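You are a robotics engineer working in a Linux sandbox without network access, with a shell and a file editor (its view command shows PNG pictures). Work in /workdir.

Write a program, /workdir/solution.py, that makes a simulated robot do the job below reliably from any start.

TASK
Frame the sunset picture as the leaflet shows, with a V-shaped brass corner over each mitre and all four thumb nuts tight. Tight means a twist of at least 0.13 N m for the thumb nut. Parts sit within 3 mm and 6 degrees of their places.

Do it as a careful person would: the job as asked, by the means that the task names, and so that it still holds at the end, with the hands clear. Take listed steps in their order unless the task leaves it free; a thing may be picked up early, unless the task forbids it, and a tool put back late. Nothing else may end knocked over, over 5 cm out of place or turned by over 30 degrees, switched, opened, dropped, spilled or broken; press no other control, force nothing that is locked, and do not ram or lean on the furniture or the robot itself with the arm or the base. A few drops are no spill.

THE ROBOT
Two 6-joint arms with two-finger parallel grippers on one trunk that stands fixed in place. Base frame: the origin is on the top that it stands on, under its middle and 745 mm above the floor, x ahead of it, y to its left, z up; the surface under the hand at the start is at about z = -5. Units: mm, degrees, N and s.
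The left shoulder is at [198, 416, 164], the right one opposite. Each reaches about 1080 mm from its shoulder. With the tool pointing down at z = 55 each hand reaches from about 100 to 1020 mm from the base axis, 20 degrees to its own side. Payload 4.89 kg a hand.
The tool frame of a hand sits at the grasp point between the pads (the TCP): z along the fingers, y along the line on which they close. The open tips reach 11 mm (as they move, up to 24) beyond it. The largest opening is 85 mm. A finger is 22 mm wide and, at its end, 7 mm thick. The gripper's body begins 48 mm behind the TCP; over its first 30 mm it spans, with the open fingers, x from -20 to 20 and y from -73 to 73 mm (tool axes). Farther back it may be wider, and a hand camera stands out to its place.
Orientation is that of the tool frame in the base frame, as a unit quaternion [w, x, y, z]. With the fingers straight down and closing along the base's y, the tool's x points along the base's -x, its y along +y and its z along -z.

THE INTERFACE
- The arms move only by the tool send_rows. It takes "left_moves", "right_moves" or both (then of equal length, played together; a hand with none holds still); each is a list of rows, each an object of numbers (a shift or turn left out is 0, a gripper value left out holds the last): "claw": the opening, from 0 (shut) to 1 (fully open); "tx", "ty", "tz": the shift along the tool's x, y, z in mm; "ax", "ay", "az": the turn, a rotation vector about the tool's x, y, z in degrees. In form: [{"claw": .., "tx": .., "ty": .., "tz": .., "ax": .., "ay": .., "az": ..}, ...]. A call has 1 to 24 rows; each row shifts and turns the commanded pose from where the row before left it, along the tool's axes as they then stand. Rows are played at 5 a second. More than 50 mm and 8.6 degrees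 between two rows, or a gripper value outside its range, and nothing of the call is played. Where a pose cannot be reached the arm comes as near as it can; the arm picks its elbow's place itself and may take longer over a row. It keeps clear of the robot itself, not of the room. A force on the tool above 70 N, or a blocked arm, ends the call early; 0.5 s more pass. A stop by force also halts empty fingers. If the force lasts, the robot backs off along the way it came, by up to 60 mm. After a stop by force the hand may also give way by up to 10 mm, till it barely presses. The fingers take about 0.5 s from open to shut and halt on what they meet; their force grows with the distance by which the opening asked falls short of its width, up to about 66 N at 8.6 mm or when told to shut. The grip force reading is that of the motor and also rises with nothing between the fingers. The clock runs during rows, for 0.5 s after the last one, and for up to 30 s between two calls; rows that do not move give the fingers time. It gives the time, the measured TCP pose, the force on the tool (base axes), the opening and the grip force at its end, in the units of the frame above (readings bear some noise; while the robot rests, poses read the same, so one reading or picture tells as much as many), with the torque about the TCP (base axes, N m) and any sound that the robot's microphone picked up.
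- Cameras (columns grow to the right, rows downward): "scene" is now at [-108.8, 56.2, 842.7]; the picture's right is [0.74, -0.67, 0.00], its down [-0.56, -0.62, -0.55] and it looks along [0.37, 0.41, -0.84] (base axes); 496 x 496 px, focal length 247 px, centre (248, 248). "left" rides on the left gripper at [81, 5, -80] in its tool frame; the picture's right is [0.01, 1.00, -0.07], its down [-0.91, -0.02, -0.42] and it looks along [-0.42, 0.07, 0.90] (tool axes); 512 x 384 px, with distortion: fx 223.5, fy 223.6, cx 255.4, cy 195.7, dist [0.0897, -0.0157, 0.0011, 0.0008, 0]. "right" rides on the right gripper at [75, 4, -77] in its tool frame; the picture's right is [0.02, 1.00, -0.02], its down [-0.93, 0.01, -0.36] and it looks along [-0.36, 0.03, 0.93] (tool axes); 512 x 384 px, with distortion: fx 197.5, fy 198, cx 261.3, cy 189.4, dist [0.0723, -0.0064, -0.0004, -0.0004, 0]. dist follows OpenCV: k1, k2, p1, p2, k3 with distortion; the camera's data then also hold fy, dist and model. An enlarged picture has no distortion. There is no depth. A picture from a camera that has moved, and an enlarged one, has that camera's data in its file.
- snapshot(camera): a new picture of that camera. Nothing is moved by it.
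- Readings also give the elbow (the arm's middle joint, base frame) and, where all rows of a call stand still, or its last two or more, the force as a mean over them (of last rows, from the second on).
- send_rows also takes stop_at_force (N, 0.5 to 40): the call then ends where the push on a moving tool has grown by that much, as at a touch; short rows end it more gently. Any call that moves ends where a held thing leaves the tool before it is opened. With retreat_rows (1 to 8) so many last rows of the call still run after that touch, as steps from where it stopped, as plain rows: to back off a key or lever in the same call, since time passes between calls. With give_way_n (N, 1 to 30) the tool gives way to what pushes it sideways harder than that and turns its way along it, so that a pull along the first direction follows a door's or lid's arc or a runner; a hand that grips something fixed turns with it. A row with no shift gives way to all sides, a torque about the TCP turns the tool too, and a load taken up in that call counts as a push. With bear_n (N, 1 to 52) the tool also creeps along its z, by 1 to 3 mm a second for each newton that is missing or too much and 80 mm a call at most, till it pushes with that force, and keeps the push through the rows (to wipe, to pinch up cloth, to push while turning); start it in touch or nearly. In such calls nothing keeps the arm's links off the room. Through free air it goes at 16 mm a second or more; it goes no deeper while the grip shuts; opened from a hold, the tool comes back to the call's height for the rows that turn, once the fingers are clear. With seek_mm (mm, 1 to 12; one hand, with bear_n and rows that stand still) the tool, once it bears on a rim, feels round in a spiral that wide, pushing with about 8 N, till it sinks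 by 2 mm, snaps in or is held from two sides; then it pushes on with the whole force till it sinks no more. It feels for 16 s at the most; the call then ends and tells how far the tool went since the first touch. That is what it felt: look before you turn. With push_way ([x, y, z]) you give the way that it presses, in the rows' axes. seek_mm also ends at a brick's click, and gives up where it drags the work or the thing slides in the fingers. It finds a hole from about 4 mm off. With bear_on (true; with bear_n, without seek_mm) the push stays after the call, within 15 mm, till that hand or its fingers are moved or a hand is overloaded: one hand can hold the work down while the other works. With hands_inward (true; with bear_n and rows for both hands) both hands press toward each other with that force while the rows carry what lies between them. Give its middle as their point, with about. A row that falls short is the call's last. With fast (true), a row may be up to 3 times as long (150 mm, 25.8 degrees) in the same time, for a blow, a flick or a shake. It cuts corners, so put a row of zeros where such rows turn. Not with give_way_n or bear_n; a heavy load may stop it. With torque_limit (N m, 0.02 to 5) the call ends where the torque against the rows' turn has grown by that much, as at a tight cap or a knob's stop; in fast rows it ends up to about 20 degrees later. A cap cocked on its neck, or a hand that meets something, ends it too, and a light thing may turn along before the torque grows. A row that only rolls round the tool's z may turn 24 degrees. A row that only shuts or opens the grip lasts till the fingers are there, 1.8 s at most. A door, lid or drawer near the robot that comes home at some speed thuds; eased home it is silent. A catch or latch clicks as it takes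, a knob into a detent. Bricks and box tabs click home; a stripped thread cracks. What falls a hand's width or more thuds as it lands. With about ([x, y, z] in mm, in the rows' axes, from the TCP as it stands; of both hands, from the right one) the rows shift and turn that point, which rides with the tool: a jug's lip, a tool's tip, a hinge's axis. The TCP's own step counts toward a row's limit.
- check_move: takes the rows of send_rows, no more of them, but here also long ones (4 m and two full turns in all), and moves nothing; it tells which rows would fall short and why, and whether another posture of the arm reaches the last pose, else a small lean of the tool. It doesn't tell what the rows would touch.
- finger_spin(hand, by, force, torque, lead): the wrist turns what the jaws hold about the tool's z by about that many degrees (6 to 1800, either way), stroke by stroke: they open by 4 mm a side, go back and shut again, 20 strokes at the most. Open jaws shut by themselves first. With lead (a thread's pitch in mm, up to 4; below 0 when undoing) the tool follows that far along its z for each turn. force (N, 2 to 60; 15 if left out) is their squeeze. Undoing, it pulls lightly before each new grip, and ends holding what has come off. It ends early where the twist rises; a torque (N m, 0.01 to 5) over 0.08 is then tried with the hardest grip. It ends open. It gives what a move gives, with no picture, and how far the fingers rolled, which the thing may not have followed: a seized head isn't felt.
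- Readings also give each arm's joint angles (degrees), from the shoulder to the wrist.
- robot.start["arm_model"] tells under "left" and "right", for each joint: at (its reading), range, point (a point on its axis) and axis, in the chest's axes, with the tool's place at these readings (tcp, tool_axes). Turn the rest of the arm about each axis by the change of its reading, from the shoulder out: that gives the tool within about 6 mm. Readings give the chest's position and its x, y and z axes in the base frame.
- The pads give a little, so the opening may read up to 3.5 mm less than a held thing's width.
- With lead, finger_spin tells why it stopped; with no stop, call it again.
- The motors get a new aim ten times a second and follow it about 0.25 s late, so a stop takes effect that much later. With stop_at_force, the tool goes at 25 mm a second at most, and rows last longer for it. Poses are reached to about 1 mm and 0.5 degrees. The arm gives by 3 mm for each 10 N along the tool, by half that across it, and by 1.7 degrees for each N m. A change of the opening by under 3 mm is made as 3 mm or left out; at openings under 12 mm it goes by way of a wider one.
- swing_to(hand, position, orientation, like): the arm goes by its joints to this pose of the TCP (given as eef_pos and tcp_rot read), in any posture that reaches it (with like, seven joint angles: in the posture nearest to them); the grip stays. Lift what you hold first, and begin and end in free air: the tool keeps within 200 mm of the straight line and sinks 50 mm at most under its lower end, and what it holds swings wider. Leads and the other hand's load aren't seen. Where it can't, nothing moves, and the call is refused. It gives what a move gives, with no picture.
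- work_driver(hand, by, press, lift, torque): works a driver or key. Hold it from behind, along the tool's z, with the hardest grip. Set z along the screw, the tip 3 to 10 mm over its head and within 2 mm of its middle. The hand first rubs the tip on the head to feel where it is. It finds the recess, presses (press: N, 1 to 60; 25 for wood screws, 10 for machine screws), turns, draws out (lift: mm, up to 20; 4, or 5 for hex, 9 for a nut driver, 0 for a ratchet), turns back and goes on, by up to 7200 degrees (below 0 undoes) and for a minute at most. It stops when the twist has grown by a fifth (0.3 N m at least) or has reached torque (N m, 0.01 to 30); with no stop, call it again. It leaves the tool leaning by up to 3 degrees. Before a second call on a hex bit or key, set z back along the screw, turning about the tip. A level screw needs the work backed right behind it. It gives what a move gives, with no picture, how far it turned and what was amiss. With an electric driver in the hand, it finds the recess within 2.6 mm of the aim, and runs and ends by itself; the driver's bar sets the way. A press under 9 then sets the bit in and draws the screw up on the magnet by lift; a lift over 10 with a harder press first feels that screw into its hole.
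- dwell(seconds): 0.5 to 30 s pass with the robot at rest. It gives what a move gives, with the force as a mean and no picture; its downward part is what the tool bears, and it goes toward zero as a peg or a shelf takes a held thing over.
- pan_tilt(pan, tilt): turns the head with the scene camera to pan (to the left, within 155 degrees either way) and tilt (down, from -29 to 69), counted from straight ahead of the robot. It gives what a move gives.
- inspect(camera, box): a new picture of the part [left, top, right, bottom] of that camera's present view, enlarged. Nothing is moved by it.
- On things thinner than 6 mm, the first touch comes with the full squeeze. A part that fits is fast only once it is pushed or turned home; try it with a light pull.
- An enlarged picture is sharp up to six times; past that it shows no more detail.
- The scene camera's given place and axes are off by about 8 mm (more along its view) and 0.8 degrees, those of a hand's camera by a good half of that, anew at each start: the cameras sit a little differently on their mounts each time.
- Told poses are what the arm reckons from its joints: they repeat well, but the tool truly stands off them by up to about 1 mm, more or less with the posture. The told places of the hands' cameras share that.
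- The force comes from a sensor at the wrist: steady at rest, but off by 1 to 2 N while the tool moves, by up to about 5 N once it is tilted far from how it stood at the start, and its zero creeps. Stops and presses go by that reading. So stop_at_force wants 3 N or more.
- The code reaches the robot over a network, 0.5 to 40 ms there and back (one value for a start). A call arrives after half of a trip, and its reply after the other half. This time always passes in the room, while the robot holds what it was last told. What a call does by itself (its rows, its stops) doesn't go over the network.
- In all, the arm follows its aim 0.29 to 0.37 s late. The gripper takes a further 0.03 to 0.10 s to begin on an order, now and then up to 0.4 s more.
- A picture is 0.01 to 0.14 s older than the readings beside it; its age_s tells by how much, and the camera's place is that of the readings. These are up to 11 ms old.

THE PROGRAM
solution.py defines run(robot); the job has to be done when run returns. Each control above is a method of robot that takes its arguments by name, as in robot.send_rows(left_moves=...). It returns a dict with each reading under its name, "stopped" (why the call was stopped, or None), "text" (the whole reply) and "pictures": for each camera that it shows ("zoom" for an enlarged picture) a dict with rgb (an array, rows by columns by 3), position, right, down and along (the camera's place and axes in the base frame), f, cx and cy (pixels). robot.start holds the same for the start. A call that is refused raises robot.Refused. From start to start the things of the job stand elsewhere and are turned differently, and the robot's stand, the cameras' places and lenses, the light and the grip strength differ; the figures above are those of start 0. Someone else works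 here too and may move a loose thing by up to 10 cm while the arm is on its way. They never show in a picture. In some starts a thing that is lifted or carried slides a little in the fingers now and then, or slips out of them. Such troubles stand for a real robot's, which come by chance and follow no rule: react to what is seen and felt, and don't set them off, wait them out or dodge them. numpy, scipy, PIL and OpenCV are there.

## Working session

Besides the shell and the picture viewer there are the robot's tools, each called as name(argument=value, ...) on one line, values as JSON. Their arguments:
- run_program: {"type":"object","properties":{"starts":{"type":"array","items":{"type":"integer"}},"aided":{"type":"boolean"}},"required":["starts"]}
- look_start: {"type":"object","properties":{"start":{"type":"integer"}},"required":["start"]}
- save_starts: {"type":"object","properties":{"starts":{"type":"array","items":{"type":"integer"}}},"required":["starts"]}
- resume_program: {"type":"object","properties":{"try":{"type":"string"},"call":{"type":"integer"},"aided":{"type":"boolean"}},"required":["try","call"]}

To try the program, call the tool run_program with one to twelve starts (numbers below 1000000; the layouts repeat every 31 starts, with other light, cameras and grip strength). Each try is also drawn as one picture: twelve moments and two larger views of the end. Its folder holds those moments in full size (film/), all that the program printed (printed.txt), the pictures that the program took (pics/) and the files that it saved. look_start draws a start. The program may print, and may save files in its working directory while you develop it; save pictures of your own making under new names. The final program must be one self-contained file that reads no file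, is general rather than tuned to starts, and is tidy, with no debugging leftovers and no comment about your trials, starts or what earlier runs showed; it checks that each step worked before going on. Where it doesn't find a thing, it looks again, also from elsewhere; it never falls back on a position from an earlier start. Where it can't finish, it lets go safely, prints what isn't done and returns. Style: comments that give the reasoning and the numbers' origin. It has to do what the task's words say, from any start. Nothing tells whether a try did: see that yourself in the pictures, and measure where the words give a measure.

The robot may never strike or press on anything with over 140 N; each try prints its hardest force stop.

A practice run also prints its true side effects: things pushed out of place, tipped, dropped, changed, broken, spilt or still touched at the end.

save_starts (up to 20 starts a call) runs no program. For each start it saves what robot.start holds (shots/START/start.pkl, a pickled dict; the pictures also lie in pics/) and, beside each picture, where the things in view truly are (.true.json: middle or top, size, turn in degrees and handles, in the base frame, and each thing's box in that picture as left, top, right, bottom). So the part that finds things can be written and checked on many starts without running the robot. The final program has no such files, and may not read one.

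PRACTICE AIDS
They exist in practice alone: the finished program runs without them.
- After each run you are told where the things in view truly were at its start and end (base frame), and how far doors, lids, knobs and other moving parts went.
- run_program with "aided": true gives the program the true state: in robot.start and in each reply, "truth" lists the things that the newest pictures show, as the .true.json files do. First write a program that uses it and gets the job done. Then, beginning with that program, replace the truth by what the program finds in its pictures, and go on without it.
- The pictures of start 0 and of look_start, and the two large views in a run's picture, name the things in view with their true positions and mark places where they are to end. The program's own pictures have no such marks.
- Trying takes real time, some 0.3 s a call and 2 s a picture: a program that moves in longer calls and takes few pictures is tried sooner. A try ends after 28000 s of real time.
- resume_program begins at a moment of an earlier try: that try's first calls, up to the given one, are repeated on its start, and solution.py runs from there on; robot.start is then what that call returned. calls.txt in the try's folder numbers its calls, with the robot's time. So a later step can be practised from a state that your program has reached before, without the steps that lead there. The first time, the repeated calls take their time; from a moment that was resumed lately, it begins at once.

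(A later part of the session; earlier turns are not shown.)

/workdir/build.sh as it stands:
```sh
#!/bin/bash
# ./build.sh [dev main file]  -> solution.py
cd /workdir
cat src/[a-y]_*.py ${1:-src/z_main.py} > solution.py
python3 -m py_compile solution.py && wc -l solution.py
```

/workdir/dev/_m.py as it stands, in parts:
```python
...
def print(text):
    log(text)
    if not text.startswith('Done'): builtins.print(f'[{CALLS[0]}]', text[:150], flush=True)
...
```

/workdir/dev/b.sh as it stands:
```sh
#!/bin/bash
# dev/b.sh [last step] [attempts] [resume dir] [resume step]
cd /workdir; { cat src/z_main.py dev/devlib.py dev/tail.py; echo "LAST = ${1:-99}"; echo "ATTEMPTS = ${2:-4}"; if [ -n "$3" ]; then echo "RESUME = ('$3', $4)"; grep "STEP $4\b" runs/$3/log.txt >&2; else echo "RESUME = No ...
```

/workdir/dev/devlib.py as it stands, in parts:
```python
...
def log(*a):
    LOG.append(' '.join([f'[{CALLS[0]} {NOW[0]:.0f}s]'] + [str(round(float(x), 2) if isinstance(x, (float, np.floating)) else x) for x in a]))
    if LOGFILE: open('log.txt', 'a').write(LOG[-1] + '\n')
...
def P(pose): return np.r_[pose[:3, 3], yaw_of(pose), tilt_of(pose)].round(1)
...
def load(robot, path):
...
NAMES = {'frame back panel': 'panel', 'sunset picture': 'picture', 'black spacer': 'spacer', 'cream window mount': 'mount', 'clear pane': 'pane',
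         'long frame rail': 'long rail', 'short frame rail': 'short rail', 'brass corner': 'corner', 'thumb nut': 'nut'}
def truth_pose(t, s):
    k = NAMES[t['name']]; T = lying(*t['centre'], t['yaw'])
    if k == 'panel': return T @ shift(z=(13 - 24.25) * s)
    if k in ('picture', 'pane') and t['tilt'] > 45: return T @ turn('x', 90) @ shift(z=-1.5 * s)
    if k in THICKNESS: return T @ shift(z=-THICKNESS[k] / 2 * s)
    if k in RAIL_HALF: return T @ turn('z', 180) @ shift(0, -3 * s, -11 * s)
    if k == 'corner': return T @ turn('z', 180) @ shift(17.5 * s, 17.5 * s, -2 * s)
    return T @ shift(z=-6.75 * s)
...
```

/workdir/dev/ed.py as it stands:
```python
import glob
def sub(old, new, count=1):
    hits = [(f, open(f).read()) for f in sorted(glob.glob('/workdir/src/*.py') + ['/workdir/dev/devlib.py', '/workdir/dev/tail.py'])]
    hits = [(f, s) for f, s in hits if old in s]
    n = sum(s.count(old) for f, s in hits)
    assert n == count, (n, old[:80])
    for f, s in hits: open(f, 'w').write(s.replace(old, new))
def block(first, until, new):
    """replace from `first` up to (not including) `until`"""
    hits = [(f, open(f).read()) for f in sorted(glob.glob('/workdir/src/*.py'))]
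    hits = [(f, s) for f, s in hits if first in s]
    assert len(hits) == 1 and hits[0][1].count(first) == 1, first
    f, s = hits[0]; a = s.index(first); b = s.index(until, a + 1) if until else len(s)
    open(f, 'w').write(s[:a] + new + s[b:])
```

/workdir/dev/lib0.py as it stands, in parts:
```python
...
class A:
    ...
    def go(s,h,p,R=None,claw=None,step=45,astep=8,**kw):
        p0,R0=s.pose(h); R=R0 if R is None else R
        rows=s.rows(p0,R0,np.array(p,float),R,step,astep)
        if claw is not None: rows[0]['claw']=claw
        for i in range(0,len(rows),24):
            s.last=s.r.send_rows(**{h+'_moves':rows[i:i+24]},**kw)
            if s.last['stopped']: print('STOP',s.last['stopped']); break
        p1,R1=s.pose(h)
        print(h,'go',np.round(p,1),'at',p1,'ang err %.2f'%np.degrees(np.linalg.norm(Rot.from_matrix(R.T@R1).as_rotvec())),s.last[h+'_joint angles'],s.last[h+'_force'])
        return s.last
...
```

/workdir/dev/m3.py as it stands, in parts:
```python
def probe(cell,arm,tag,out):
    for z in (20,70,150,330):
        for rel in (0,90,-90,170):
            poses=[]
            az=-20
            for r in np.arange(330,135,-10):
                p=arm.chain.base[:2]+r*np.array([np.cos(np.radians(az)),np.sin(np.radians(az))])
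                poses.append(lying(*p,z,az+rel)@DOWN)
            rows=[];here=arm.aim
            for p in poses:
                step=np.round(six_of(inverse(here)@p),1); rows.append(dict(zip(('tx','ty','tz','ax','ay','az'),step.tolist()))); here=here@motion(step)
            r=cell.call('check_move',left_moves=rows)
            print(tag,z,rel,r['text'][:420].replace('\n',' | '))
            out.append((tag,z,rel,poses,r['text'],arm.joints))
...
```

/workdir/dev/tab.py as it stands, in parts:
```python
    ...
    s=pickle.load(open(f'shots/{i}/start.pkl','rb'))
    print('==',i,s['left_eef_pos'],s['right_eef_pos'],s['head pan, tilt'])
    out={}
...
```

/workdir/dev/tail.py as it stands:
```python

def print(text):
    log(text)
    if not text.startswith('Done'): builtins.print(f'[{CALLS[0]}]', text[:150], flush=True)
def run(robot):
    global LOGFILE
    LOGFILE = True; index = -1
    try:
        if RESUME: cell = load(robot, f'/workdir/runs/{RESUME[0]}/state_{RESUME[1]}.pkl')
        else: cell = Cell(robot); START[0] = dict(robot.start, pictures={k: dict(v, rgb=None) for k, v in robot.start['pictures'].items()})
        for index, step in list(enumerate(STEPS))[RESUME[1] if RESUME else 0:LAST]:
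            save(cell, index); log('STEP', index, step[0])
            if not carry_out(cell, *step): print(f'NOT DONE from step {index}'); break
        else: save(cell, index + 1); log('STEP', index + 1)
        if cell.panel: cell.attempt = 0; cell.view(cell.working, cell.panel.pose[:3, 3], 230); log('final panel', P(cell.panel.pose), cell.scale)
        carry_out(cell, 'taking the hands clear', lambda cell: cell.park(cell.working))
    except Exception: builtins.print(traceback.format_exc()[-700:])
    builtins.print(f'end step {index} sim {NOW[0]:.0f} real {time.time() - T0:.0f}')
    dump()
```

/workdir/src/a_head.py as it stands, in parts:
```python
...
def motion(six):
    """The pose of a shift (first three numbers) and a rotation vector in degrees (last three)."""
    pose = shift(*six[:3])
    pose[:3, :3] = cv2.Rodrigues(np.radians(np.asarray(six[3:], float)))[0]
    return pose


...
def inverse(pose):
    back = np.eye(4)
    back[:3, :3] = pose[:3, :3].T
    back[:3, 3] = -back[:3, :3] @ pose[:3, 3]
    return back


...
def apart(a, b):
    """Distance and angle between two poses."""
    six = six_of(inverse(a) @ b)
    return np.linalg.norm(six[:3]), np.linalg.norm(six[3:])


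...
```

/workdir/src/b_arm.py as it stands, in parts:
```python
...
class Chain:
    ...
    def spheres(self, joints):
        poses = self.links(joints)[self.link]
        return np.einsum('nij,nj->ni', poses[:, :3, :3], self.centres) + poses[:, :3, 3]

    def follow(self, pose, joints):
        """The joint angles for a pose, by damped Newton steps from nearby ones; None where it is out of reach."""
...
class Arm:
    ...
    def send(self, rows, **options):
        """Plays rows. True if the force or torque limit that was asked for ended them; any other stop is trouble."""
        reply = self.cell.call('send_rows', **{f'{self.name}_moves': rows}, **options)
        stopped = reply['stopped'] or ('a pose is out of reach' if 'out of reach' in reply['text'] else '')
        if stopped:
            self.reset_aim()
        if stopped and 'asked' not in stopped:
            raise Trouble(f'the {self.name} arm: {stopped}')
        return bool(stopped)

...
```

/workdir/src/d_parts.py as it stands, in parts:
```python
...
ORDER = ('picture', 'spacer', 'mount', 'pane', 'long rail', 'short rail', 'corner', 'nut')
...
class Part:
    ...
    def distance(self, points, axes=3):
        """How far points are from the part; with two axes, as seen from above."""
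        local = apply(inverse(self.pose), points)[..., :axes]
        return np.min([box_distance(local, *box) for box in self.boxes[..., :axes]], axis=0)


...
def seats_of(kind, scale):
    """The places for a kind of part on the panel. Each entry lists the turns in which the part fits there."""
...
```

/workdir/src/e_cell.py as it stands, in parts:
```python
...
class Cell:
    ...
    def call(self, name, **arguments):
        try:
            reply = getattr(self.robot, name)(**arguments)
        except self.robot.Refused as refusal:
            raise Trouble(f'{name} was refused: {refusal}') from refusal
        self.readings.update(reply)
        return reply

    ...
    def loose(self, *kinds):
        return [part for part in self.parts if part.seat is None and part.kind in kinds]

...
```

View /workdir/dev/m.png

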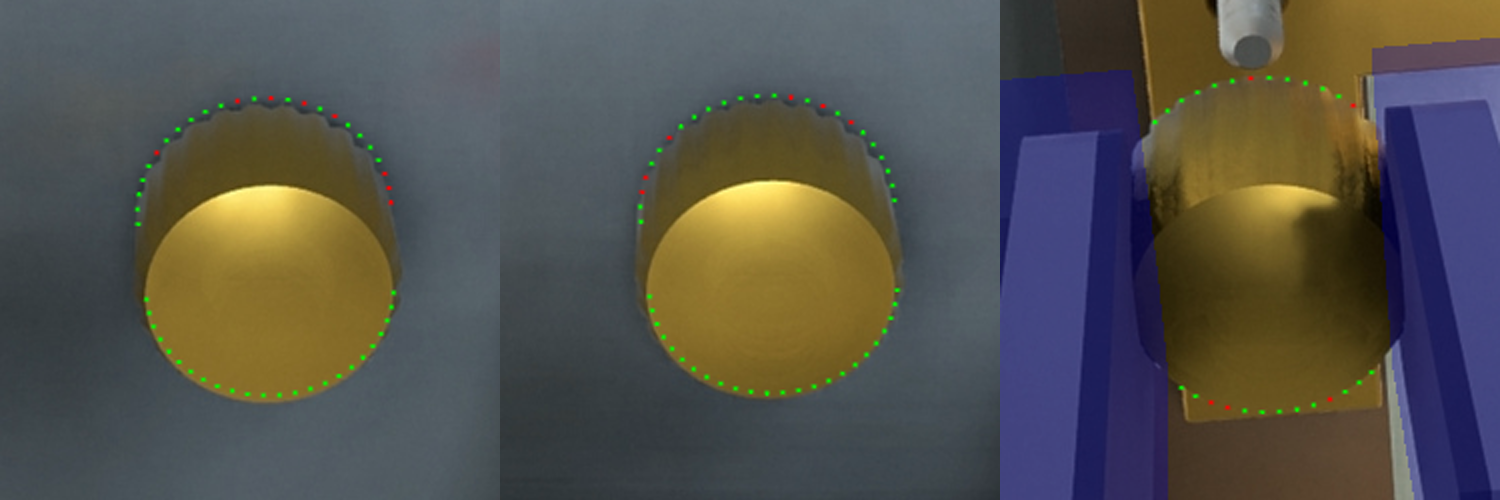

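```bash
cd /workdir && dev/b.sh 99 3 && cat > dev/ev.py <<'EOF'
# python3 dev/ev.py 031 : final errors of each part against its seat, from the newest truth that shows it
__name__ = 'x'
exec(open('/workdir/dev/off.py').read())
for run in sorted(glob.glob(f'/workdir/runs/{sys.argv[1]}*')):
    if not os.path.exists(run + '/trace.pkl'): print(run, 'no trace'); continue
    T = pickle.load(open(run + '/trace.pkl', 'rb')); L = open(run + '/log.txt').read().split('\n')
    shots = [t for t in T if t.get('truth') and t['name'] == 'snapshot']
    if not shots: print(run, 'unaided'); continue
    things = shots[-1]['truth']; panel = [t for t in things if 'panel' in t['name']]
    if not panel: print(run, 'no panel'); continue
    s = panel[0]['size'][0] / 238; base = truth_pose(panel[0], s); out = []; good = 0
    for t in things:
        k = NAMES.get(t['name'])
        if k in ORDER:
            rel = inverse(base) @ truth_pose(t, s)
            d, a = min((apart(seat, rel) for turns in seats_of(k, s) for seat in turns), key=lambda x: x[0] + x[1] / 2)
            if d < 2.5 and (a < 4 or k == 'nut') and t['tilt'] % 180 < 3: good += 1
            else: out.append(f"{k} {d:.0f}/{a:.0f}/{t['tilt']}")
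    print(os.path.basename(run), 'layout', int(run.split('start')[1]) % 31, 'good', good, 'off', out[:4], 'troubles', sum('Trouble' in l for l in L), 'sim', T[-1].get('time'))
EOF
```

```text
2093 solution.py
```

run_program(starts=[94,96,97,98,99,100,101,102,107,109], aided=true)

```text
start 94: the program ran to its end; ended at 1259 s after 769 calls; force stops 0; side effects: none; picture: runs/031_start94/film.png
truly, at the start (base frame, mm): frame back panel middle [220.0, 27.0, 18.0], turned -7.0 degrees; sunset picture middle [283.0, 461.0, 72.0], turned -175.0 degrees; black spacer middle [255.0, 288.0, 3.0], turned -83.0 degrees; cream window mount middle [444.0, 295.0, 7.0], turned -96.0 degrees; long frame rail middle [299.0, -293.0, 5.0], turned 3.0 degrees; short frame rail middle [366.0, -231.0, 5.0], turned 1.0 degrees; long frame rail middle [324.0, -187.0, 5.0], turned 5.0 degrees; short frame rail middle [378.0, -116.0, 5.0], turned 21.0 degrees; brass corner middle [287.0, -401.0, 9.0], turned -66.0 degrees; brass corner middle [361.0, -385.0, 9.0], turned 108.0 degrees; brass corner middle [434.0, -363.0, 9.0], turned 89.0 degrees; thumb nut middle [478.0, 47.0, 1.0], turned -77.0 degrees; thumb nut middle [388.0, 8.0, 1.0], turned 107.0 degrees; thumb nut middle [392.0, 95.0, 1.0], turned 150.0 degrees; thumb nut middle [472.0, 153.0, 1.0], turned 52.0 degrees; framing leaflet middle [634.0, 4.0, 122.0], turned -85.0 degrees
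truly, at the end (base frame, mm): frame back panel middle [221.0, 27.0, 18.0], turned -8.0 degrees; sunset picture middle [221.0, 26.0, 9.0], turned 172.0 degrees; cream window mount middle [221.0, 27.0, 17.0], turned -8.0 degrees; clear pane middle [221.0, 27.0, 19.0], turned 172.0 degrees; long frame rail middle [232.0, 103.0, 18.0], turned 172.0 degrees; short frame rail middle [321.0, 13.0, 18.0], turned 82.0 degrees; long frame rail middle [210.0, -50.0, 18.0], turned -8.0 degrees; short frame rail middle [122.0, 40.0, 18.0], turned -98.0 degrees; brass corner middle [293.0, -41.0, 30.0], turned 82.0 degrees; brass corner middle [148.0, 95.0, 30.0], turned -98.0 degrees; brass corner middle [309.0, 72.0, 30.0], turned 172.0 degrees; brass corner middle [133.0, -19.0, 30.0], turned -8.0 degrees; thumb nut middle [134.0, 114.0, 38.0], turned -136.0 degrees; thumb nut middle [328.0, 87.0, 38.0], turned 69.0 degrees; thumb nut middle [308.0, -60.0, 38.0], turned 98.0 degrees; thumb nut middle [114.0, -33.0, 38.0], turned -9.0 degrees
truly, parts that move: light switch rocker turns from -7 (shut) to 7 (open) degrees: 7 at the start, 7 to 7 on the way, 7 at the end; door lever turns from 0 (shut) to 40 (open) degrees: -0 at the start, -0 to -0 on the way, -0 at the end
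[23] Trouble with finding the kit: the left arm: stopped in row 15 (left hand): the arm was blocked (upper arm on something outside); the commanded pose is
[38] Trouble with finding the kit: the left arm: stopped in row 10 (left hand): the arm was blocked (upper arm on something outside); the commanded pose is
[583] Trouble with a thumb nut: the nut has moved.
end step 18 sim 1259 real 2282

start 96: the program ran to its end; ended at 750 s after 470 calls; force stops 0; side effects: none; picture: runs/031_start96/film.png
truly, at the start (base frame, mm): frame back panel middle [268.0, 107.0, 18.0], turned -90.0 degrees; sunset picture middle [293.0, 548.0, 73.0], turned 2.0 degrees; black spacer middle [307.0, 415.0, 6.0], turned -79.0 degrees; cream window mount middle [497.0, 419.0, 7.0], turned -95.0 degrees; long frame rail middle [350.0, -46.0, 5.0], turned 3.0 degrees; short frame rail middle [334.0, -182.0, 5.0], turned -6.0 degrees; long frame rail middle [360.0, -96.0, 5.0], turned 1.0 degrees; short frame rail middle [113.0, -76.0, 5.0], turned -85.0 degrees; brass corner middle [190.0, -298.0, 9.0], turned -82.0 degrees; brass corner middle [269.0, -297.0, 9.0], turned -74.0 degrees; brass corner middle [352.0, -296.0, 9.0], turned -77.0 degrees; brass corner middle [445.0, -297.0, 9.0], turned -90.0 degrees; thumb nut middle [471.0, 67.0, 1.0], turned 93.0 degrees; thumb nut middle [392.0, 195.0, 1.0], turned -40.0 degrees; thumb nut middle [397.0, 57.0, 1.0], turned -128.0 degrees; framing leaflet middle [619.0, 74.0, 121.0], turned -88.0 degrees
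truly, at the end (base frame, mm): frame back panel middle [267.0, 107.0, 18.0], turned -91.0 degrees; sunset picture middle [267.0, 107.0, 9.0], turned -91.0 degrees; cream window mount middle [266.0, 107.0, 16.0], turned -91.0 degrees; clear pane middle [266.0, 108.0, 19.0], turned -91.0 degrees; long frame rail middle [188.0, 108.0, 18.0], turned -91.0 degrees; short frame rail middle [268.0, 209.0, 18.0], turned 179.0 degrees; long frame rail middle [345.0, 105.0, 18.0], turned 89.0 degrees; short frame rail middle [265.0, 4.0, 18.0], turned -1.0 degrees; brass corner middle [222.0, -165.0, -4.0], turned -138.0 degrees; brass corner middle [207.0, 25.0, 30.0], turned -1.0 degrees; brass corner middle [326.0, 190.0, 30.0], turned 179.0 degrees; brass corner middle [324.0, 24.0, 30.0], turned 89.0 degrees; thumb nut middle [392.0, 195.0, 1.0], turned -40.0 degrees; thumb nut middle [397.0, 57.0, 1.0], turned -128.0 degrees
truly, parts that move: light switch rocker turns from -7 (shut) to 7 (open) degrees: 7 at the start, 7 to 7 on the way, 7 at the end
[260] Trouble with a short rail: the short rail does not go down.
[324] Trouble with a brass corner: the left arm: stopped in row 14 (left hand): the held thing left the tool; the commanded pose is now the measured one.
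[438] Trouble with a brass corner: the corner has moved.
[449] Trouble with a brass corner: the corner has moved.
[462] Trouble with a brass corner: the corner has moved.
[465] NOT DONE from step 14
end step 14 sim 750 real 998

start 97: the program ran to its end; ended at 1055 s after 688 calls; force stops 0; side effects: none; picture: runs/031_start97/film.png
truly, at the start (base frame, mm): frame back panel middle [298.0, 21.0, 23.0], turned 68.0 degrees; sunset picture middle [345.0, 534.0, 77.0], turned -6.0 degrees; black spacer middle [226.0, 363.0, 12.0], turned -112.0 degrees; cream window mount middle [421.0, 318.0, 14.0], turned -107.0 degrees; clear pane middle [340.0, 491.0, 77.0], turned -6.0 degrees; long frame rail middle [288.0, -209.0, 10.0], turned 174.0 degrees; short frame rail middle [119.0, -90.0, 10.0], turned -107.0 degrees; long frame rail middle [322.0, -168.0, 10.0], turned -6.0 degrees; short frame rail middle [353.0, -288.0, 10.0], turned -16.0 degrees; brass corner middle [163.0, -333.0, 13.0], turned -83.0 degrees; brass corner middle [245.0, -351.0, 13.0], turned 88.0 degrees; brass corner middle [325.0, -369.0, 13.0], turned -93.0 degrees; brass corner middle [404.0, -386.0, 13.0], turned -78.0 degrees; thumb nut middle [436.0, 47.0, 6.0], turned -61.0 degrees; thumb nut middle [435.0, 157.0, 6.0], turned -5.0 degrees; thumb nut middle [437.0, -227.0, 6.0], turned 125.0 degrees
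truly, at the end (base frame, mm): frame back panel middle [298.0, 19.0, 23.0], turned 67.0 degrees; sunset picture middle [298.0, 20.0, 14.0], turned -113.0 degrees; cream window mount middle [298.0, 20.0, 22.0], turned -113.0 degrees; clear pane middle [297.0, 20.0, 25.0], turned 67.0 degrees; long frame rail middle [226.0, 49.0, 23.0], turned -113.0 degrees; short frame rail middle [336.0, 113.0, 23.0], turned 157.0 degrees; long frame rail middle [369.0, -10.0, 23.0], turned 67.0 degrees; short frame rail middle [258.0, -74.0, 23.0], turned -23.0 degrees; brass corner middle [319.0, -78.0, 35.0], turned 67.0 degrees; brass corner middle [276.0, 117.0, 35.0], turned -112.0 degrees; brass corner middle [382.0, 73.0, 35.0], turned 158.0 degrees; brass corner middle [213.0, -33.0, 35.0], turned -23.0 degrees; thumb nut middle [267.0, 139.0, 44.0], turned -14.0 degrees; thumb nut middle [329.0, -100.0, 44.0], turned -38.0 degrees; thumb nut middle [191.0, -43.0, 44.0], turned 17.0 degrees; thumb nut middle [404.0, 82.0, 44.0], turned 148.0 degrees
truly, parts that move: light switch rocker turns from -7 (shut) to 7 (open) degrees: 7 at the start, 7 to 7 on the way, 7 at the end
end step 18 sim 1055 real 1928

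start 98: the program ran to its end; ended at 761 s after 476 calls; force stops 0; side effects: none; picture: runs/031_start98/film.png
truly, at the start (base frame, mm): frame back panel middle [295.0, 126.0, 21.0], turned -89.0 degrees; sunset picture middle [294.0, 527.0, 80.0], turned 180.0 degrees; black spacer middle [243.0, 396.0, 11.0], turned -91.0 degrees; cream window mount middle [434.0, 384.0, 10.0], turned -88.0 degrees; long frame rail middle [181.0, -263.0, 7.0], turned 178.0 degrees; short frame rail middle [341.0, -32.0, 7.0], turned -2.0 degrees; long frame rail middle [296.0, -100.0, 7.0], turned -7.0 degrees; short frame rail middle [228.0, -162.0, 7.0], turned -178.0 degrees; brass corner middle [199.0, -371.0, 10.0], turned -82.0 degrees; brass corner middle [275.0, -356.0, 10.0], turned 116.0 degrees; brass corner middle [362.0, -352.0, 10.0], turned -83.0 degrees; brass corner middle [437.0, -345.0, 10.0], turned 94.0 degrees; thumb nut middle [439.0, 29.0, 3.0], turned -57.0 degrees; thumb nut middle [468.0, 231.0, 3.0], turned 35.0 degrees; thumb nut middle [433.0, 103.0, 3.0], turned 117.0 degrees; light switch rocker middle [700.0, 388.0, 448.0], turned to 7.0 degrees (shut -7.0, open 7.0)
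truly, at the end (base frame, mm): frame back panel middle [295.0, 127.0, 21.0], turned -89.0 degrees; sunset picture middle [294.0, 126.0, 11.0], turned -89.0 degrees; cream window mount middle [295.0, 126.0, 19.0], turned -89.0 degrees; clear pane middle [294.0, 127.0, 22.0], turned 90.0 degrees; long frame rail middle [210.0, 126.0, 21.0], turned -89.0 degrees; short frame rail middle [294.0, 237.0, 21.0], turned -180.0 degrees; long frame rail middle [380.0, 127.0, 21.0], turned 91.0 degrees; short frame rail middle [296.0, 16.0, 21.0], turned 1.0 degrees; brass corner middle [196.0, -372.0, 10.0], turned -80.0 degrees; brass corner middle [359.0, 38.0, 34.0], turned 91.0 degrees; brass corner middle [231.0, 216.0, 34.0], turned -89.0 degrees; brass corner middle [357.0, 216.0, 34.0], turned -180.0 degrees; thumb nut middle [439.0, 29.0, 3.0], turned -57.0 degrees; thumb nut middle [468.0, 231.0, 3.0], turned 35.0 degrees; thumb nut middle [433.0, 103.0, 3.0], turned 117.0 degrees; thumb nut middle [134.0, -44.0, 3.0], turned 5.0 degrees
truly, parts that move: light switch rocker turns from -7 (shut) to 7 (open) degrees: 7 at the start, 7 to 7 on the way, 7 at the end
[369] Trouble with a brass corner: the corner does not go down.
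[418] Trouble with a brass corner: the corner does not go down.
[466] Trouble with a brass corner: the corner does not go down.
[471] NOT DONE from step 14
end step 14 sim 761 real 1092

start 99: the program ran to its end; ended at 125 s after 77 calls; force stops 0; side effects: none; picture: runs/031_start99/film.png
truly, at the start (base frame, mm): frame back panel middle [264.0, 324.0, 20.0], turned -82.0 degrees; sunset picture middle [283.0, 695.0, 73.0], turned 3.0 degrees; black spacer middle [227.0, 564.0, 11.0], turned -88.0 degrees; cream window mount middle [399.0, 559.0, 10.0], turned -76.0 degrees; clear pane middle [281.0, 737.0, 73.0], turned 3.0 degrees; long frame rail middle [258.0, 133.0, 7.0], turned -2.0 degrees; short frame rail middle [320.0, -71.0, 7.0], turned -172.0 degrees; long frame rail middle [288.0, 25.0, 7.0], turned 11.0 degrees; short frame rail middle [119.0, -31.0, 7.0], turned 117.0 degrees; brass corner middle [231.0, -138.0, 11.0], turned -89.0 degrees; brass corner middle [318.0, -137.0, 11.0], turned -83.0 degrees; brass corner middle [401.0, -134.0, 11.0], turned -84.0 degrees; brass corner middle [484.0, -135.0, 11.0], turned 80.0 degrees; thumb nut middle [453.0, 389.0, 4.0], turned -114.0 degrees; thumb nut middle [455.0, 201.0, 4.0], turned -111.0 degrees; thumb nut middle [483.0, 35.0, 4.0], turned -179.0 degrees
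truly, at the end (base frame, mm): frame back panel middle [264.0, 324.0, 20.0], turned -82.0 degrees; sunset picture middle [283.0, 695.0, 73.0], turned 3.0 degrees; black spacer middle [227.0, 564.0, 11.0], turned -88.0 degrees; cream window mount middle [399.0, 559.0, 10.0], turned -76.0 degrees; clear pane middle [281.0, 737.0, 73.0], turned 3.0 degrees; long frame rail middle [258.0, 133.0, 7.0], turned -2.0 degrees; short frame rail middle [320.0, -71.0, 7.0], turned -172.0 degrees; long frame rail middle [288.0, 25.0, 7.0], turned 11.0 degrees; short frame rail middle [119.0, -31.0, 7.0], turned 117.0 degrees; brass corner middle [231.0, -138.0, 11.0], turned -89.0 degrees; brass corner middle [318.0, -137.0, 11.0], turned -83.0 degrees; brass corner middle [401.0, -134.0, 11.0], turned -84.0 degrees; brass corner middle [484.0, -135.0, 11.0], turned 80.0 degrees; thumb nut middle [453.0, 389.0, 4.0], turned -114.0 degrees; thumb nut middle [455.0, 201.0, 4.0], turned -111.0 degrees; thumb nut middle [483.0, 35.0, 4.0], turned -179.0 degrees
[58] Trouble with the picture: the picture cannot be brought to the panel.
[65] Trouble with the picture: the picture cannot be brought to the panel.
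[72] Trouble with the picture: the picture cannot be brought to the panel.
[73] NOT DONE from step 1
end step 1 sim 125 real 161

start 100: the program ran to its end; ended at 517 s after 339 calls; force stops 0; side effects: none; picture: runs/031_start100/film.png
truly, at the start (base frame, mm): frame back panel middle [358.0, 67.0, 22.0], turned -98.0 degrees; sunset picture middle [400.0, 505.0, 80.0], turned -7.0 degrees; black spacer middle [295.0, 348.0, 13.0], turned -107.0 degrees; cream window mount middle [462.0, 319.0, 12.0], turned -101.0 degrees; clear pane middle [394.0, 460.0, 80.0], turned -7.0 degrees; long frame rail middle [330.0, -213.0, 9.0], turned -14.0 degrees; short frame rail middle [304.0, -94.0, 9.0], turned 6.0 degrees; long frame rail middle [353.0, -170.0, 9.0], turned -13.0 degrees; short frame rail middle [309.0, -284.0, 9.0], turned 0.0 degrees; brass corner middle [254.0, -354.0, 13.0], turned -100.0 degrees; brass corner middle [324.0, -370.0, 13.0], turned -105.0 degrees; brass corner middle [402.0, -378.0, 13.0], turned 61.0 degrees; brass corner middle [478.0, -399.0, 13.0], turned 66.0 degrees; thumb nut middle [501.0, 107.0, 5.0], turned -167.0 degrees; thumb nut middle [452.0, -149.0, 5.0], turned -101.0 degrees; framing leaflet middle [643.0, -58.0, 136.0], turned -97.0 degrees
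truly, at the end (base frame, mm): frame back panel middle [358.0, 68.0, 22.0], turned -97.0 degrees; sunset picture middle [358.0, 68.0, 13.0], turned -97.0 degrees; cream window mount middle [359.0, 68.0, 21.0], turned -97.0 degrees; clear pane middle [359.0, 68.0, 24.0], turned 83.0 degrees; long frame rail middle [277.0, 79.0, 23.0], turned -97.0 degrees; short frame rail middle [345.0, -38.0, 23.0], turned -7.0 degrees; long frame rail middle [440.0, 58.0, 23.0], turned 83.0 degrees; short frame rail middle [372.0, 175.0, 23.0], turned 173.0 degrees; brass corner middle [408.0, -25.0, 36.0], turned 83.0 degrees; brass corner middle [431.0, 146.0, 36.0], turned 173.0 degrees; brass corner middle [398.0, -397.0, 13.0], turned 55.0 degrees; brass corner middle [471.0, -425.0, 13.0], turned 60.0 degrees; thumb nut middle [204.0, 57.0, 5.0], turned -1.0 degrees; thumb nut middle [501.0, 107.0, 5.0], turned -167.0 degrees; thumb nut middle [452.0, -149.0, 5.0], turned -101.0 degrees; thumb nut middle [134.0, 18.0, 5.0], turned 58.0 degrees
truly, parts that move: light switch rocker turns from -7 (shut) to 7 (open) degrees: 7 at the start, 7 to 7 on the way, 7 at the end
[329] Trouble with a brass corner: the left arm finds no clear way to [-105.  706.  430.].
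[332] Trouble with a brass corner: the left arm finds no clear way to [-105.  706.  430.].
[333] Trouble with a brass corner: the left arm finds no clear way to [-105.  706.  430.].
[334] NOT DONE from step 13
end step 13 sim 517 real 712

start 101: the program ran to its end; ended at 469 s after 291 calls; force stops 0; side effects: none; picture: runs/031_start101/film.png
truly, at the start (base frame, mm): frame back panel middle [255.0, 203.0, 20.0], turned -6.0 degrees; sunset picture middle [294.0, 630.0, 77.0], turned -177.0 degrees; black spacer middle [248.0, 508.0, 9.0], turned -86.0 degrees; cream window mount middle [448.0, 502.0, 8.0], turned -82.0 degrees; long frame rail middle [335.0, -142.0, 6.0], turned 13.0 degrees; short frame rail middle [365.0, -4.0, 6.0], turned -176.0 degrees; long frame rail middle [377.0, -53.0, 6.0], turned 4.0 degrees; short frame rail middle [331.0, 58.0, 6.0], turned 16.0 degrees; brass corner middle [129.0, -244.0, 9.0], turned 118.0 degrees; brass corner middle [211.0, -236.0, 9.0], turned -80.0 degrees; brass corner middle [286.0, -226.0, 9.0], turned -82.0 degrees; brass corner middle [370.0, -213.0, 9.0], turned 122.0 degrees; thumb nut middle [465.0, 164.0, 2.0], turned -69.0 degrees; thumb nut middle [426.0, 276.0, 2.0], turned 138.0 degrees; thumb nut middle [500.0, 48.0, 2.0], turned 161.0 degrees; thumb nut middle [401.0, 130.0, 2.0], turned -16.0 degrees
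truly, at the end (base frame, mm): frame back panel middle [255.0, 203.0, 20.0], turned -6.0 degrees; sunset picture middle [255.0, 203.0, 10.0], turned 174.0 degrees; cream window mount middle [255.0, 203.0, 18.0], turned -6.0 degrees; clear pane middle [256.0, 203.0, 21.0], turned 174.0 degrees; long frame rail middle [247.0, 122.0, 20.0], turned -6.0 degrees; short frame rail middle [365.0, -4.0, 6.0], turned -176.0 degrees; long frame rail middle [377.0, -53.0, 6.0], turned 4.0 degrees; short frame rail middle [331.0, 58.0, 6.0], turned 16.0 degrees; brass corner middle [129.0, -244.0, 9.0], turned 118.0 degrees; brass corner middle [211.0, -236.0, 9.0], turned -80.0 degrees; brass corner middle [286.0, -226.0, 9.0], turned -82.0 degrees; brass corner middle [370.0, -213.0, 9.0], turned 122.0 degrees; thumb nut middle [465.0, 164.0, 2.0], turned -69.0 degrees; thumb nut middle [426.0, 276.0, 2.0], turned 138.0 degrees; thumb nut middle [500.0, 48.0, 2.0], turned 161.0 degrees; thumb nut middle [401.0, 130.0, 2.0], turned -16.0 degrees
[220] Trouble with a long rail: the right camera could not be measured against the panel.
[251] Trouble with a long rail: the right camera could not be measured against the panel.
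[282] Trouble with a long rail: the right camera could not be measured against the panel.
[285] NOT DONE from step 7
end step 7 sim 469 real 558

start 102: the program ran to its end; ended at 478 s after 263 calls; force stops 0; side effects: none; picture: runs/031_start102/film.png
truly, at the start (base frame, mm): frame back panel middle [257.0, 62.0, 20.0], turned -177.0 degrees; black spacer middle [446.0, 399.0, 10.0], turned 70.0 degrees; cream window mount middle [269.0, 394.0, 9.0], turned 91.0 degrees; long frame rail middle [279.0, -177.0, 7.0], turned 179.0 degrees; short frame rail middle [317.0, -223.0, 7.0], turned -2.0 degrees; long frame rail middle [386.0, -84.0, 7.0], turned 20.0 degrees; short frame rail middle [33.0, -190.0, 7.0], turned -121.0 degrees; brass corner middle [257.0, -281.0, 10.0], turned -105.0 degrees; brass corner middle [337.0, -294.0, 10.0], turned -86.0 degrees; brass corner middle [417.0, -298.0, 10.0], turned 91.0 degrees; brass corner middle [494.0, -302.0, 10.0], turned 109.0 degrees; thumb nut middle [404.0, 216.0, 3.0], turned 35.0 degrees; thumb nut middle [486.0, 36.0, 3.0], turned -165.0 degrees; light switch rocker middle [704.0, 390.0, 450.0], turned to 7.0 degrees (shut -7.0, open 7.0); corner rest middle [378.0, -300.0, 3.0], turned -96.0 degrees; framing leaflet middle [614.0, 27.0, 132.0], turned -89.0 degrees
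truly, at the end (base frame, mm): frame back panel middle [257.0, 62.0, 20.0], turned -177.0 degrees; sunset picture middle [258.0, 61.0, 11.0], turned -177.0 degrees; cream window mount middle [257.0, 61.0, 18.0], turned 3.0 degrees; clear pane middle [258.0, 61.0, 21.0], turned 3.0 degrees; long frame rail middle [280.0, -185.0, 4.0], turned 174.0 degrees; short frame rail middle [317.0, -226.0, 7.0], turned -4.0 degrees; long frame rail middle [368.0, -43.0, 7.0], turned 22.0 degrees; short frame rail middle [33.0, -190.0, 7.0], turned -121.0 degrees; brass corner middle [257.0, -281.0, 10.0], turned -105.0 degrees; brass corner middle [337.0, -294.0, 10.0], turned -86.0 degrees; brass corner middle [417.0, -298.0, 10.0], turned 91.0 degrees; brass corner middle [494.0, -302.0, 10.0], turned 109.0 degrees; thumb nut middle [404.0, 216.0, 3.0], turned 35.0 degrees; thumb nut middle [352.0, 185.0, 3.0], turned -173.0 degrees; thumb nut middle [486.0, 36.0, 3.0], turned -165.0 degrees
truly, parts that move: light switch rocker turns from -7 (shut) to 7 (open) degrees: 7 at the start, 7 to 7 on the way, 7 at the end
[72] Trouble with the picture: the foot of the picture met something.
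[217] Trouble with a long rail: the left arm: stopped in row 4 (left hand): the held thing left the tool; the commanded pose is now the measured one.
[231] Trouble with a long rail: the left arm: stopped in row 5 (left hand): the held thing left the tool; the commanded pose is now the measured one.
[255] Trouble with a long rail: the long rail has moved.
[258] NOT DONE from step 6
end step 6 sim 478 real 593

start 107: the program ran to its end; ended at 1202 s after 716 calls; force stops 0; side effects: none; picture: runs/031_start107/film.png
truly, at the start (base frame, mm): frame back panel middle [327.0, 63.0, 16.0], turned -91.0 degrees; sunset picture middle [283.0, 469.0, 75.0], turned 4.0 degrees; black spacer middle [312.0, 315.0, 4.0], turned -89.0 degrees; cream window mount middle [518.0, 335.0, 3.0], turned -74.0 degrees; clear pane middle [280.0, 516.0, 75.0], turned 4.0 degrees; long frame rail middle [212.0, -280.0, 2.0], turned 172.0 degrees; short frame rail middle [50.0, -198.0, 2.0], turned 99.0 degrees; long frame rail middle [402.0, -175.0, 2.0], turned -164.0 degrees; short frame rail middle [275.0, -102.0, 2.0], turned 175.0 degrees; brass corner middle [324.0, -414.0, 4.0], turned 121.0 degrees; brass corner middle [413.0, -388.0, 4.0], turned 96.0 degrees; brass corner middle [489.0, -372.0, 4.0], turned 105.0 degrees; brass corner middle [575.0, -350.0, 4.0], turned -71.0 degrees; thumb nut middle [480.0, 15.0, -2.0], turned 59.0 degrees; thumb nut middle [471.0, 135.0, -2.0], turned -23.0 degrees; thumb nut middle [467.0, -83.0, -2.0], turned -70.0 degrees
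truly, at the end (base frame, mm): frame back panel middle [325.0, 63.0, 16.0], turned -92.0 degrees; sunset picture middle [325.0, 63.0, 6.0], turned 88.0 degrees; cream window mount middle [325.0, 63.0, 15.0], turned -92.0 degrees; clear pane middle [325.0, 62.0, 18.0], turned 88.0 degrees; long frame rail middle [410.0, 59.0, 16.0], turned 88.0 degrees; short frame rail middle [329.0, 174.0, 16.0], turned 178.0 degrees; long frame rail middle [240.0, 66.0, 16.0], turned -92.0 degrees; short frame rail middle [321.0, -49.0, 16.0], turned -2.0 degrees; brass corner middle [258.0, -25.0, 30.0], turned -1.0 degrees; brass corner middle [265.0, 155.0, 30.0], turned -91.0 degrees; brass corner middle [391.0, 150.0, 30.0], turned 179.0 degrees; brass corner middle [386.0, -30.0, 30.0], turned 88.0 degrees; thumb nut middle [247.0, 174.0, 39.0], turned 173.0 degrees; thumb nut middle [239.0, -43.0, 39.0], turned -90.0 degrees; thumb nut middle [411.0, 168.0, 39.0], turned 89.0 degrees; thumb nut middle [403.0, -49.0, 39.0], turned 40.0 degrees
[479] Trouble with a thumb nut: the right arm ended 7 mm and 1 degrees off its aim.
end step 18 sim 1202 real 2112

start 109: the program ran to its end; ended at 723 s after 448 calls; force stops 0; side effects: none; picture: runs/031_start109/film.png
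truly, at the start (base frame, mm): frame back panel middle [355.0, 6.0, 21.0], turned -92.0 degrees; sunset picture middle [382.0, 426.0, 75.0], turned -6.0 degrees; black spacer middle [421.0, 250.0, 12.0], turned -88.0 degrees; cream window mount middle [583.0, 288.0, 11.0], turned -87.0 degrees; clear pane middle [387.0, 467.0, 75.0], turned -6.0 degrees; long frame rail middle [330.0, -149.0, 9.0], turned 4.0 degrees; short frame rail middle [356.0, -304.0, 9.0], turned -7.0 degrees; long frame rail middle [201.0, -214.0, 9.0], turned -13.0 degrees; short frame rail middle [227.0, -357.0, 9.0], turned -13.0 degrees; brass corner middle [370.0, -436.0, 12.0], turned -85.0 degrees; brass corner middle [449.0, -436.0, 12.0], turned -71.0 degrees; thumb nut middle [487.0, -29.0, 5.0], turned -138.0 degrees; thumb nut middle [271.0, 225.0, 5.0], turned -10.0 degrees; framing leaflet middle [634.0, -112.0, 135.0], turned -97.0 degrees; light switch rocker middle [770.0, 242.0, 451.0], turned to 7.0 degrees (shut -7.0, open 7.0); mount rest middle [494.0, 296.0, 4.0], turned -70.0 degrees
truly, at the end (base frame, mm): frame back panel middle [355.0, 5.0, 21.0], turned -92.0 degrees; sunset picture middle [356.0, 5.0, 13.0], turned 88.0 degrees; cream window mount middle [355.0, 5.0, 20.0], turned -92.0 degrees; clear pane middle [356.0, 5.0, 23.0], turned 88.0 degrees; long frame rail middle [279.0, 8.0, 22.0], turned -92.0 degrees; short frame rail middle [351.0, -94.0, 22.0], turned -2.0 degrees; long frame rail middle [431.0, 2.0, 22.0], turned 88.0 degrees; short frame rail middle [359.0, 104.0, 22.0], turned 178.0 degrees; brass corner middle [215.0, -444.0, 12.0], turned 121.0 degrees; brass corner middle [296.0, -74.0, 34.0], turned -2.0 degrees; brass corner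 middle [415.0, 84.0, 34.0], turned 178.0 degrees; brass corner middle [409.0, -77.0, 34.0], turned 88.0 degrees; thumb nut middle [220.0, 94.0, 5.0], turned -149.0 degrees; thumb nut middle [487.0, -29.0, 5.0], turned -138.0 degrees; thumb nut middle [136.0, -84.0, 5.0], turned 171.0 degrees
truly, parts that move: light switch rocker turns from -7 (shut) to 7 (open) degrees: 7 at the start, 7 to 7 on the way, 7 at the end; door lever turns from 0 (shut) to 40 (open) degrees: -0 at the start, -0 to -0 on the way, -0 at the end
[403] Trouble with a brass corner: the right arm: stopped in row 1 (right hand): the held thing left the tool; the commanded pose is now the measured one.
[430] Trouble with a brass corner: the left arm: a pose is out of reach.
[433] Trouble letting go: the left arm: a pose is out of reach.
[436] Trouble letting go: the left arm: a pose is out of reach.
[437] Trouble with a brass corner: the left arm: a pose is out of reach.
[440] Trouble letting go: the left arm: a pose is out of reach.
[443] Trouble letting go: the left arm: a pose is out of reach.
[443] NOT DONE from step 14
end step 14 sim 723 real 935
```

```bash
cd /workdir
python3 dev/ev.py 031; cat > dev/tr.py <<'EOF'
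#!/usr/bin/env python3
# dev/tr.py run lo hi [thing]: calls with readings
import sys, pickle, glob, numpy as np
T = pickle.load(open(glob.glob(f'/workdir/runs/{sys.argv[1]}')[0] + '/trace.pkl', 'rb'))
for t in T:
    if int(sys.argv[2]) <= t['call'] <= int(sys.argv[3]) and t['name'] == 'send_rows':
        h = 'left' if 'left_moves' in t['args'] else 'right'; rows = t['args'][h + '_moves']
        near = sorted([x for x in t.get('truth') or [] if len(sys.argv) > 4 and sys.argv[4] in x['name']], key=lambda x: np.linalg.norm(np.subtract(x['centre'], t[h + '_eef_pos'])))[:1]
        extra = np.round(t[h + '_joint angles']).astype(int).tolist() if sys.argv[-1] == 'j' else [(np.int_(x['centre']).tolist(), int(x['yaw']), x['tilt']) for x in near]
        print(t['call'], h[0], len(rows), *[f'{k[:6]}={v}' for k, v in t['args'].items() if 'moves' not in k], t[h + '_eef_pos'], 'F', t[h + '_force'], 'o', t[h + '_opening'], t[h + '_grip_force'], extra or '', (t['stopped'] or '').replace('stopped in ', '').replace(f' ({h} hand)', '')[:45])
EOF
chmod +x dev/tr.py; dev/tr.py 031_start94 10 55 j; head -3 runs/031_start94/log.txt;  dev/pp.py 031_start94 t pane 0 60;  dev/pp.py 031_start94 t sunset 0 60
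```

```text
031_start100 layout 7 good 10 off ['corner 378/28/0', 'corner 408/23/0', 'nut 111/6/0', 'nut 85/20/0'] troubles 3 sim 516.6
031_start101 layout 8 good 5 off ['short rail 200/100/0', 'long rail 218/10/0', 'short rail 135/68/0', 'corner 416/34/0'] troubles 3 sim 469.3
031_start102 layout 9 good 3 off ['pane 2/90/180', 'long rail 177/171/49', 'short rail 293/97/0', 'long rail 110/19/180'] troubles 4 sim 477.9
031_start107 layout 14 good 15 off [] troubles 1 sim 1201.8
031_start109 layout 16 good 11 off ['corner 402/33/0', 'nut 75/12/0', 'nut 97/1/0', 'nut 147/7/0'] troubles 7 sim 723.0
031_start94 layout 1 good 15 off [] troubles 3 sim 1258.8
031_start96 layout 3 good 11 off ['corner 157/137/180', 'nut 149/4/0', 'nut 62/6/0', 'nut 85/8/0'] troubles 5 sim 749.8
031_start97 layout 4 good 14 off ['pane 4/90/180'] troubles 0 sim 1055.3
031_start98 layout 5 good 10 off ['pane 3/90/180', 'corner 378/81/0', 'nut 73/13/0', 'nut 102/11/0'] troubles 3 sim 760.8
031_start99 layout 6 good 0 off ['picture 378/117/90', 'spacer 243/6/0', 'mount 271/6/0', 'pane 418/117/90'] troubles 3 sim 125.1
10 r 16 [-104.6, -705.5, 431.4] F [0.1, 0.2, 0.3] o 85.1 0.1 [-144, -24, 0, 96, 72, 90, -24] 
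11 l 11 [287.2, -192.0, 375.2] F [0.8, 0.7, -0.6] o 85.1 0.0 [56, 7, 0, 87, 119, 84, -13] 
12 l 1 [287.6, -191.7, 375.5] F [1.2, 0.6, -0.4] o 85.1 0.2 [55, 7, 0, 88, 119, 84, -14] 
14 l 21 [320.9, -143.0, 324.8] F [0.1, -0.2, -0.1] o 85.1 0.1 [50, 10, 0, 85, 103, 84, 147] 
15 l 1 [320.9, -143.0, 324.9] F [-0.5, 0.0, -0.3] o 85.1 0.0 [50, 10, 0, 85, 103, 84, 147] 
17 l 6 [296.4, 91.8, 324.2] F [0.3, 0.5, 0.3] o 85.1 0.0 [30, -20, 0, 112, 97, 82, 126] 
18 l 1 [296.6, 91.5, 324.2] F [0.2, 0.4, 0.2] o 85.1 0.1 [30, -20, 0, 112, 97, 82, 126] 
20 l 6 [272.4, 324.7, 324.7] F [0.3, 0.3, -0.2] o 85.1 0.0 [-24, -46, 0, 120, 70, 80, 72] 
21 l 1 [272.4, 325.2, 324.4] F [0.2, -0.1, -0.4] o 85.1 0.2 [-24, -46, 0, 120, 70, 81, 72] 
23 l 15 [258.6, 566.9, 324.6] F [0.1, 0.3, 0.4] o 85.1 0.0 [-74, -36, 0, 116, 71, 86, 22] row 15: the arm was blocked (upper arm on som
24 l 2 [259.1, 566.6, 324.8] F [-0.3, 1.3, 0.4] o 85.1 0.0 [-74, -36, 0, 116, 71, 86, 22] 
25 l 24 [219.0, -85.0, 374.2] F [0.9, 0.9, 0.4] o 85.1 0.2 [54, -10, 0, 104, 116, 83, -15] 
26 l 2 [173.2, -109.5, 375.9] F [1.4, 0.6, -0.4] o 85.1 0.1 [60, -9, 0, 103, 118, 82, -17] 
27 l 1 [173.4, -109.3, 376.0] F [1.0, 0.5, -0.3] o 85.1 0.1 [60, -9, 0, 103, 118, 82, -17] 
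29 l 22 [171.9, -67.4, 324.4] F [0.1, 0.5, 0.5] o 85.1 0.0 [59, -7, 0, 102, 104, 86, 156] 
30 l 1 [171.8, -67.5, 324.5] F [-0.3, 0.2, 0.5] o 85.1 0.0 [59, -7, 0, 102, 104, 86, 156] 
32 l 6 [147.9, 165.4, 324.0] F [0.1, 0.3, 0.7] o 85.1 0.0 [32, -45, 0, 122, 84, 82, 128] 
33 l 1 [147.9, 165.3, 323.9] F [0.1, -0.2, 0.9] o 85.1 0.0 [32, -44, 0, 122, 84, 82, 129] 
35 l 7 [214.8, 293.3, 354.2] F [-1.2, -1.1, 0.1] o 85.1 0.0 [6, -38, 0, 112, 63, 96, 150] 
36 l 1 [214.8, 293.1, 354.1] F [-1.4, -0.9, 0.6] o 85.1 0.0 [6, -38, 0, 112, 63, 96, 150] 
38 l 11 [222.0, 556.2, 333.8] F [0.1, 0.4, 0.2] o 85.1 0.1 [-74, -38, 0, 115, 66, 94, 37] row 10: the arm was blocked (upper arm on som
39 l 2 [222.1, 556.2, 334.1] F [0.3, -0.3, 0.1] o 85.1 0.1 [-74, -38, 0, 115, 66, 94, 37] 
40 l 24 [514.4, -1.2, 393.1] F [1.2, 0.3, -0.1] o 85.1 0.1 [29, 6, 0, 83, 106, 86, -2] 
41 l 11 [320.5, -259.7, 376.7] F [1.1, 1.3, 0.1] o 85.1 0.0 [56, 18, 0, 74, 116, 84, -12] 
42 l 1 [320.9, -259.4, 376.8] F [1.2, 1.5, 0.2] o 85.1 0.0 [56, 18, 0, 74, 116, 84, -12] 
44 l 21 [357.7, -209.0, 324.0] F [0.5, 0.3, 0.9] o 85.1 0.0 [52, 21, 0, 71, 101, 85, 148] 
45 l 1 [357.7, -209.0, 324.1] F [0.4, 0.6, 0.9] o 85.1 0.0 [52, 21, 0, 71, 101, 85, 148] 
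47 l 6 [333.4, 25.1, 324.4] F [0.5, 0.6, 0.7] o 85.1 0.1 [35, -9, 0, 104, 102, 82, 132] 
48 l 1 [333.6, 24.8, 324.5] F [0.6, 0.8, 0.4] o 85.1 0.1 [35, -9, 0, 104, 102, 82, 132] 
50 l 6 [309.1, 258.4, 324.6] F [0.4, 0.0, 1.0] o 85.1 0.1 [-4, -36, 0, 118, 82, 80, 92] 
51 l 1 [309.2, 258.3, 324.6] F [0.4, 0.2, 0.9] o 85.1 0.0 [-3, -36, 0, 118, 82, 80, 93] 
53 l 6 [284.0, 492.2, 325.1] F [-0.5, 0.5, 0.8] o 85.1 0.1 [-60, -40, 0, 117, 69, 84, 35] 
54 l 1 [284.0, 492.3, 325.0] F [-0.1, 0.5, 1.0] o 85.1 0.1 [-60, -40, 0, 117, 69, 84, 35] 
[0 0s] STEP 0 finding the kit
[9 10s] leaflet 0.57 [545. -10.  -5.   6.   0.]
[23 35s] Trouble with finding the kit: the left arm: stopped in row 15 (left hand): the arm was blocked (upper arm on something outside); the commanded pose is now the measured one.
3 [((220, 27, 18), -7, 0), ((279, 503, 72), -175, 90)]
3 [((283, 461, 72), -175, 90)]
28 [((283, 463, 72), -175, 92)]
```

```bash
cd /workdir && ls runs/031_start94/film | head -20; cat > /tmp/a.py <<'EOF'
exec(open('/workdir/dev/off.py').read())
cell = load(None, '/workdir/runs/031_start94/state_1.pkl'); arm = cell.left
T = {t['call']: t for t in pickle.load(open('/workdir/runs/031_start94/trace.pkl', 'rb'))}
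pic = cell.loose('picture')[0]; print(P(pic.pose), cell.scale)
for c in (23, 38):
    cell.readings.update(T[c - 1 if T[c-1]['name'] == 'send_rows' else c - 2]); pose, j = arm.pose, arm.joints
    for r in T[c]['args']['left_moves']:
        pose = pose @ motion([r.get(k, 0) for k in ('tx', 'ty', 'tz', 'ax', 'ay', 'az')]); j = arm.chain.follow(pose, j)
        d = pic.distance(arm.chain.spheres(j)) - arm.chain.radii
        print(round(j[0]), round(d.min()), d.argmin(), end=' | ')
    print(T[c]['text'][:400])
print(arm.chain.centres[:9].round(), arm.chain.radii[:9])
EOF
python3 /tmp/a.py
```

```text
00_0s.png
01_36s.png
02_79s.png
03_140s.png
04_201s.png
05_288s.png
06_448s.png
07_612s.png
08_797s.png
09_932s.png
10_1090s.png
11_1259s.png
[284.9 464.3  71.6   4.2  90. ] 0.9489934858107903
-17 69 0 | -11 69 0 | -7 69 0 | -15 69 0 | -22 69 0 | -30 69 0 | -38 64 4 | -44 58 4 | -50 53 4 | -56 44 5 | -60 36 5 | -64 29 5 | -67 23 5 | -71 17 5 | -76 8 5 | time: 35.2
left_eef_pos: [258.6, 566.9, 324.6]
left_tcp_rot: [0.054, 0.739, -0.668, 0.064]
left_force: [0.1, 0.3, 0.4]
left_wrist_torque: [-0.03, 0.01, -0.01]
left_opening: 85.1
left_grip_force: 0.0
left_joint angles: [-74.0, -36.2, 0.0, 115.7, 70.7, 86.1, 21.6]
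left_elbow: [-3.0, 176.9, 507.0]
right_eef_pos: [-104.1, -705.7, 430.9]
right_tcp_rot: [-0.001, 0.866, 0.499, -0.001]
right_force: [0.5, 
-5 69 0 | -16 69 0 | -26 69 0 | -37 64 4 | -48 55 4 | -59 37 5 | -70 18 5 | -81 -1 5 | -92 -24 6 | -103 -41 6 | -114 -29 6 | time: 58.2
left_eef_pos: [222.0, 556.2, 333.8]
left_tcp_rot: [0.093, 0.821, -0.563, 0.0]
left_force: [0.1, 0.4, 0.2]
left_wrist_torque: [-0.05, 0.0, 0.0]
left_opening: 85.1
left_grip_force: 0.1
left_joint angles: [-74.4, -38.1, 0.0, 114.7, 66.4, 93.5, 37.0]
left_elbow: [-4.0, 165.0, 498.1]
right_eef_pos: [-104.1, -705.4, 431.1]
right_tcp_rot: [-0.001, 0.866, 0.499, -0.002]
right_force: [0.0, 0.6, 
[[ 60. 420.  64.]
 [ 60. 420. 124.]
 [ 60. 420. 184.]
 [ 60. 420. 164.]
 [ 39. 372. 164.]
 [ 18. 323. 164.]
 [ -2. 275. 164.]
 [  5. 293. 164.]
 [ 17. 288. 210.]] [66 66 66 62 62 62 62 52 52]
```

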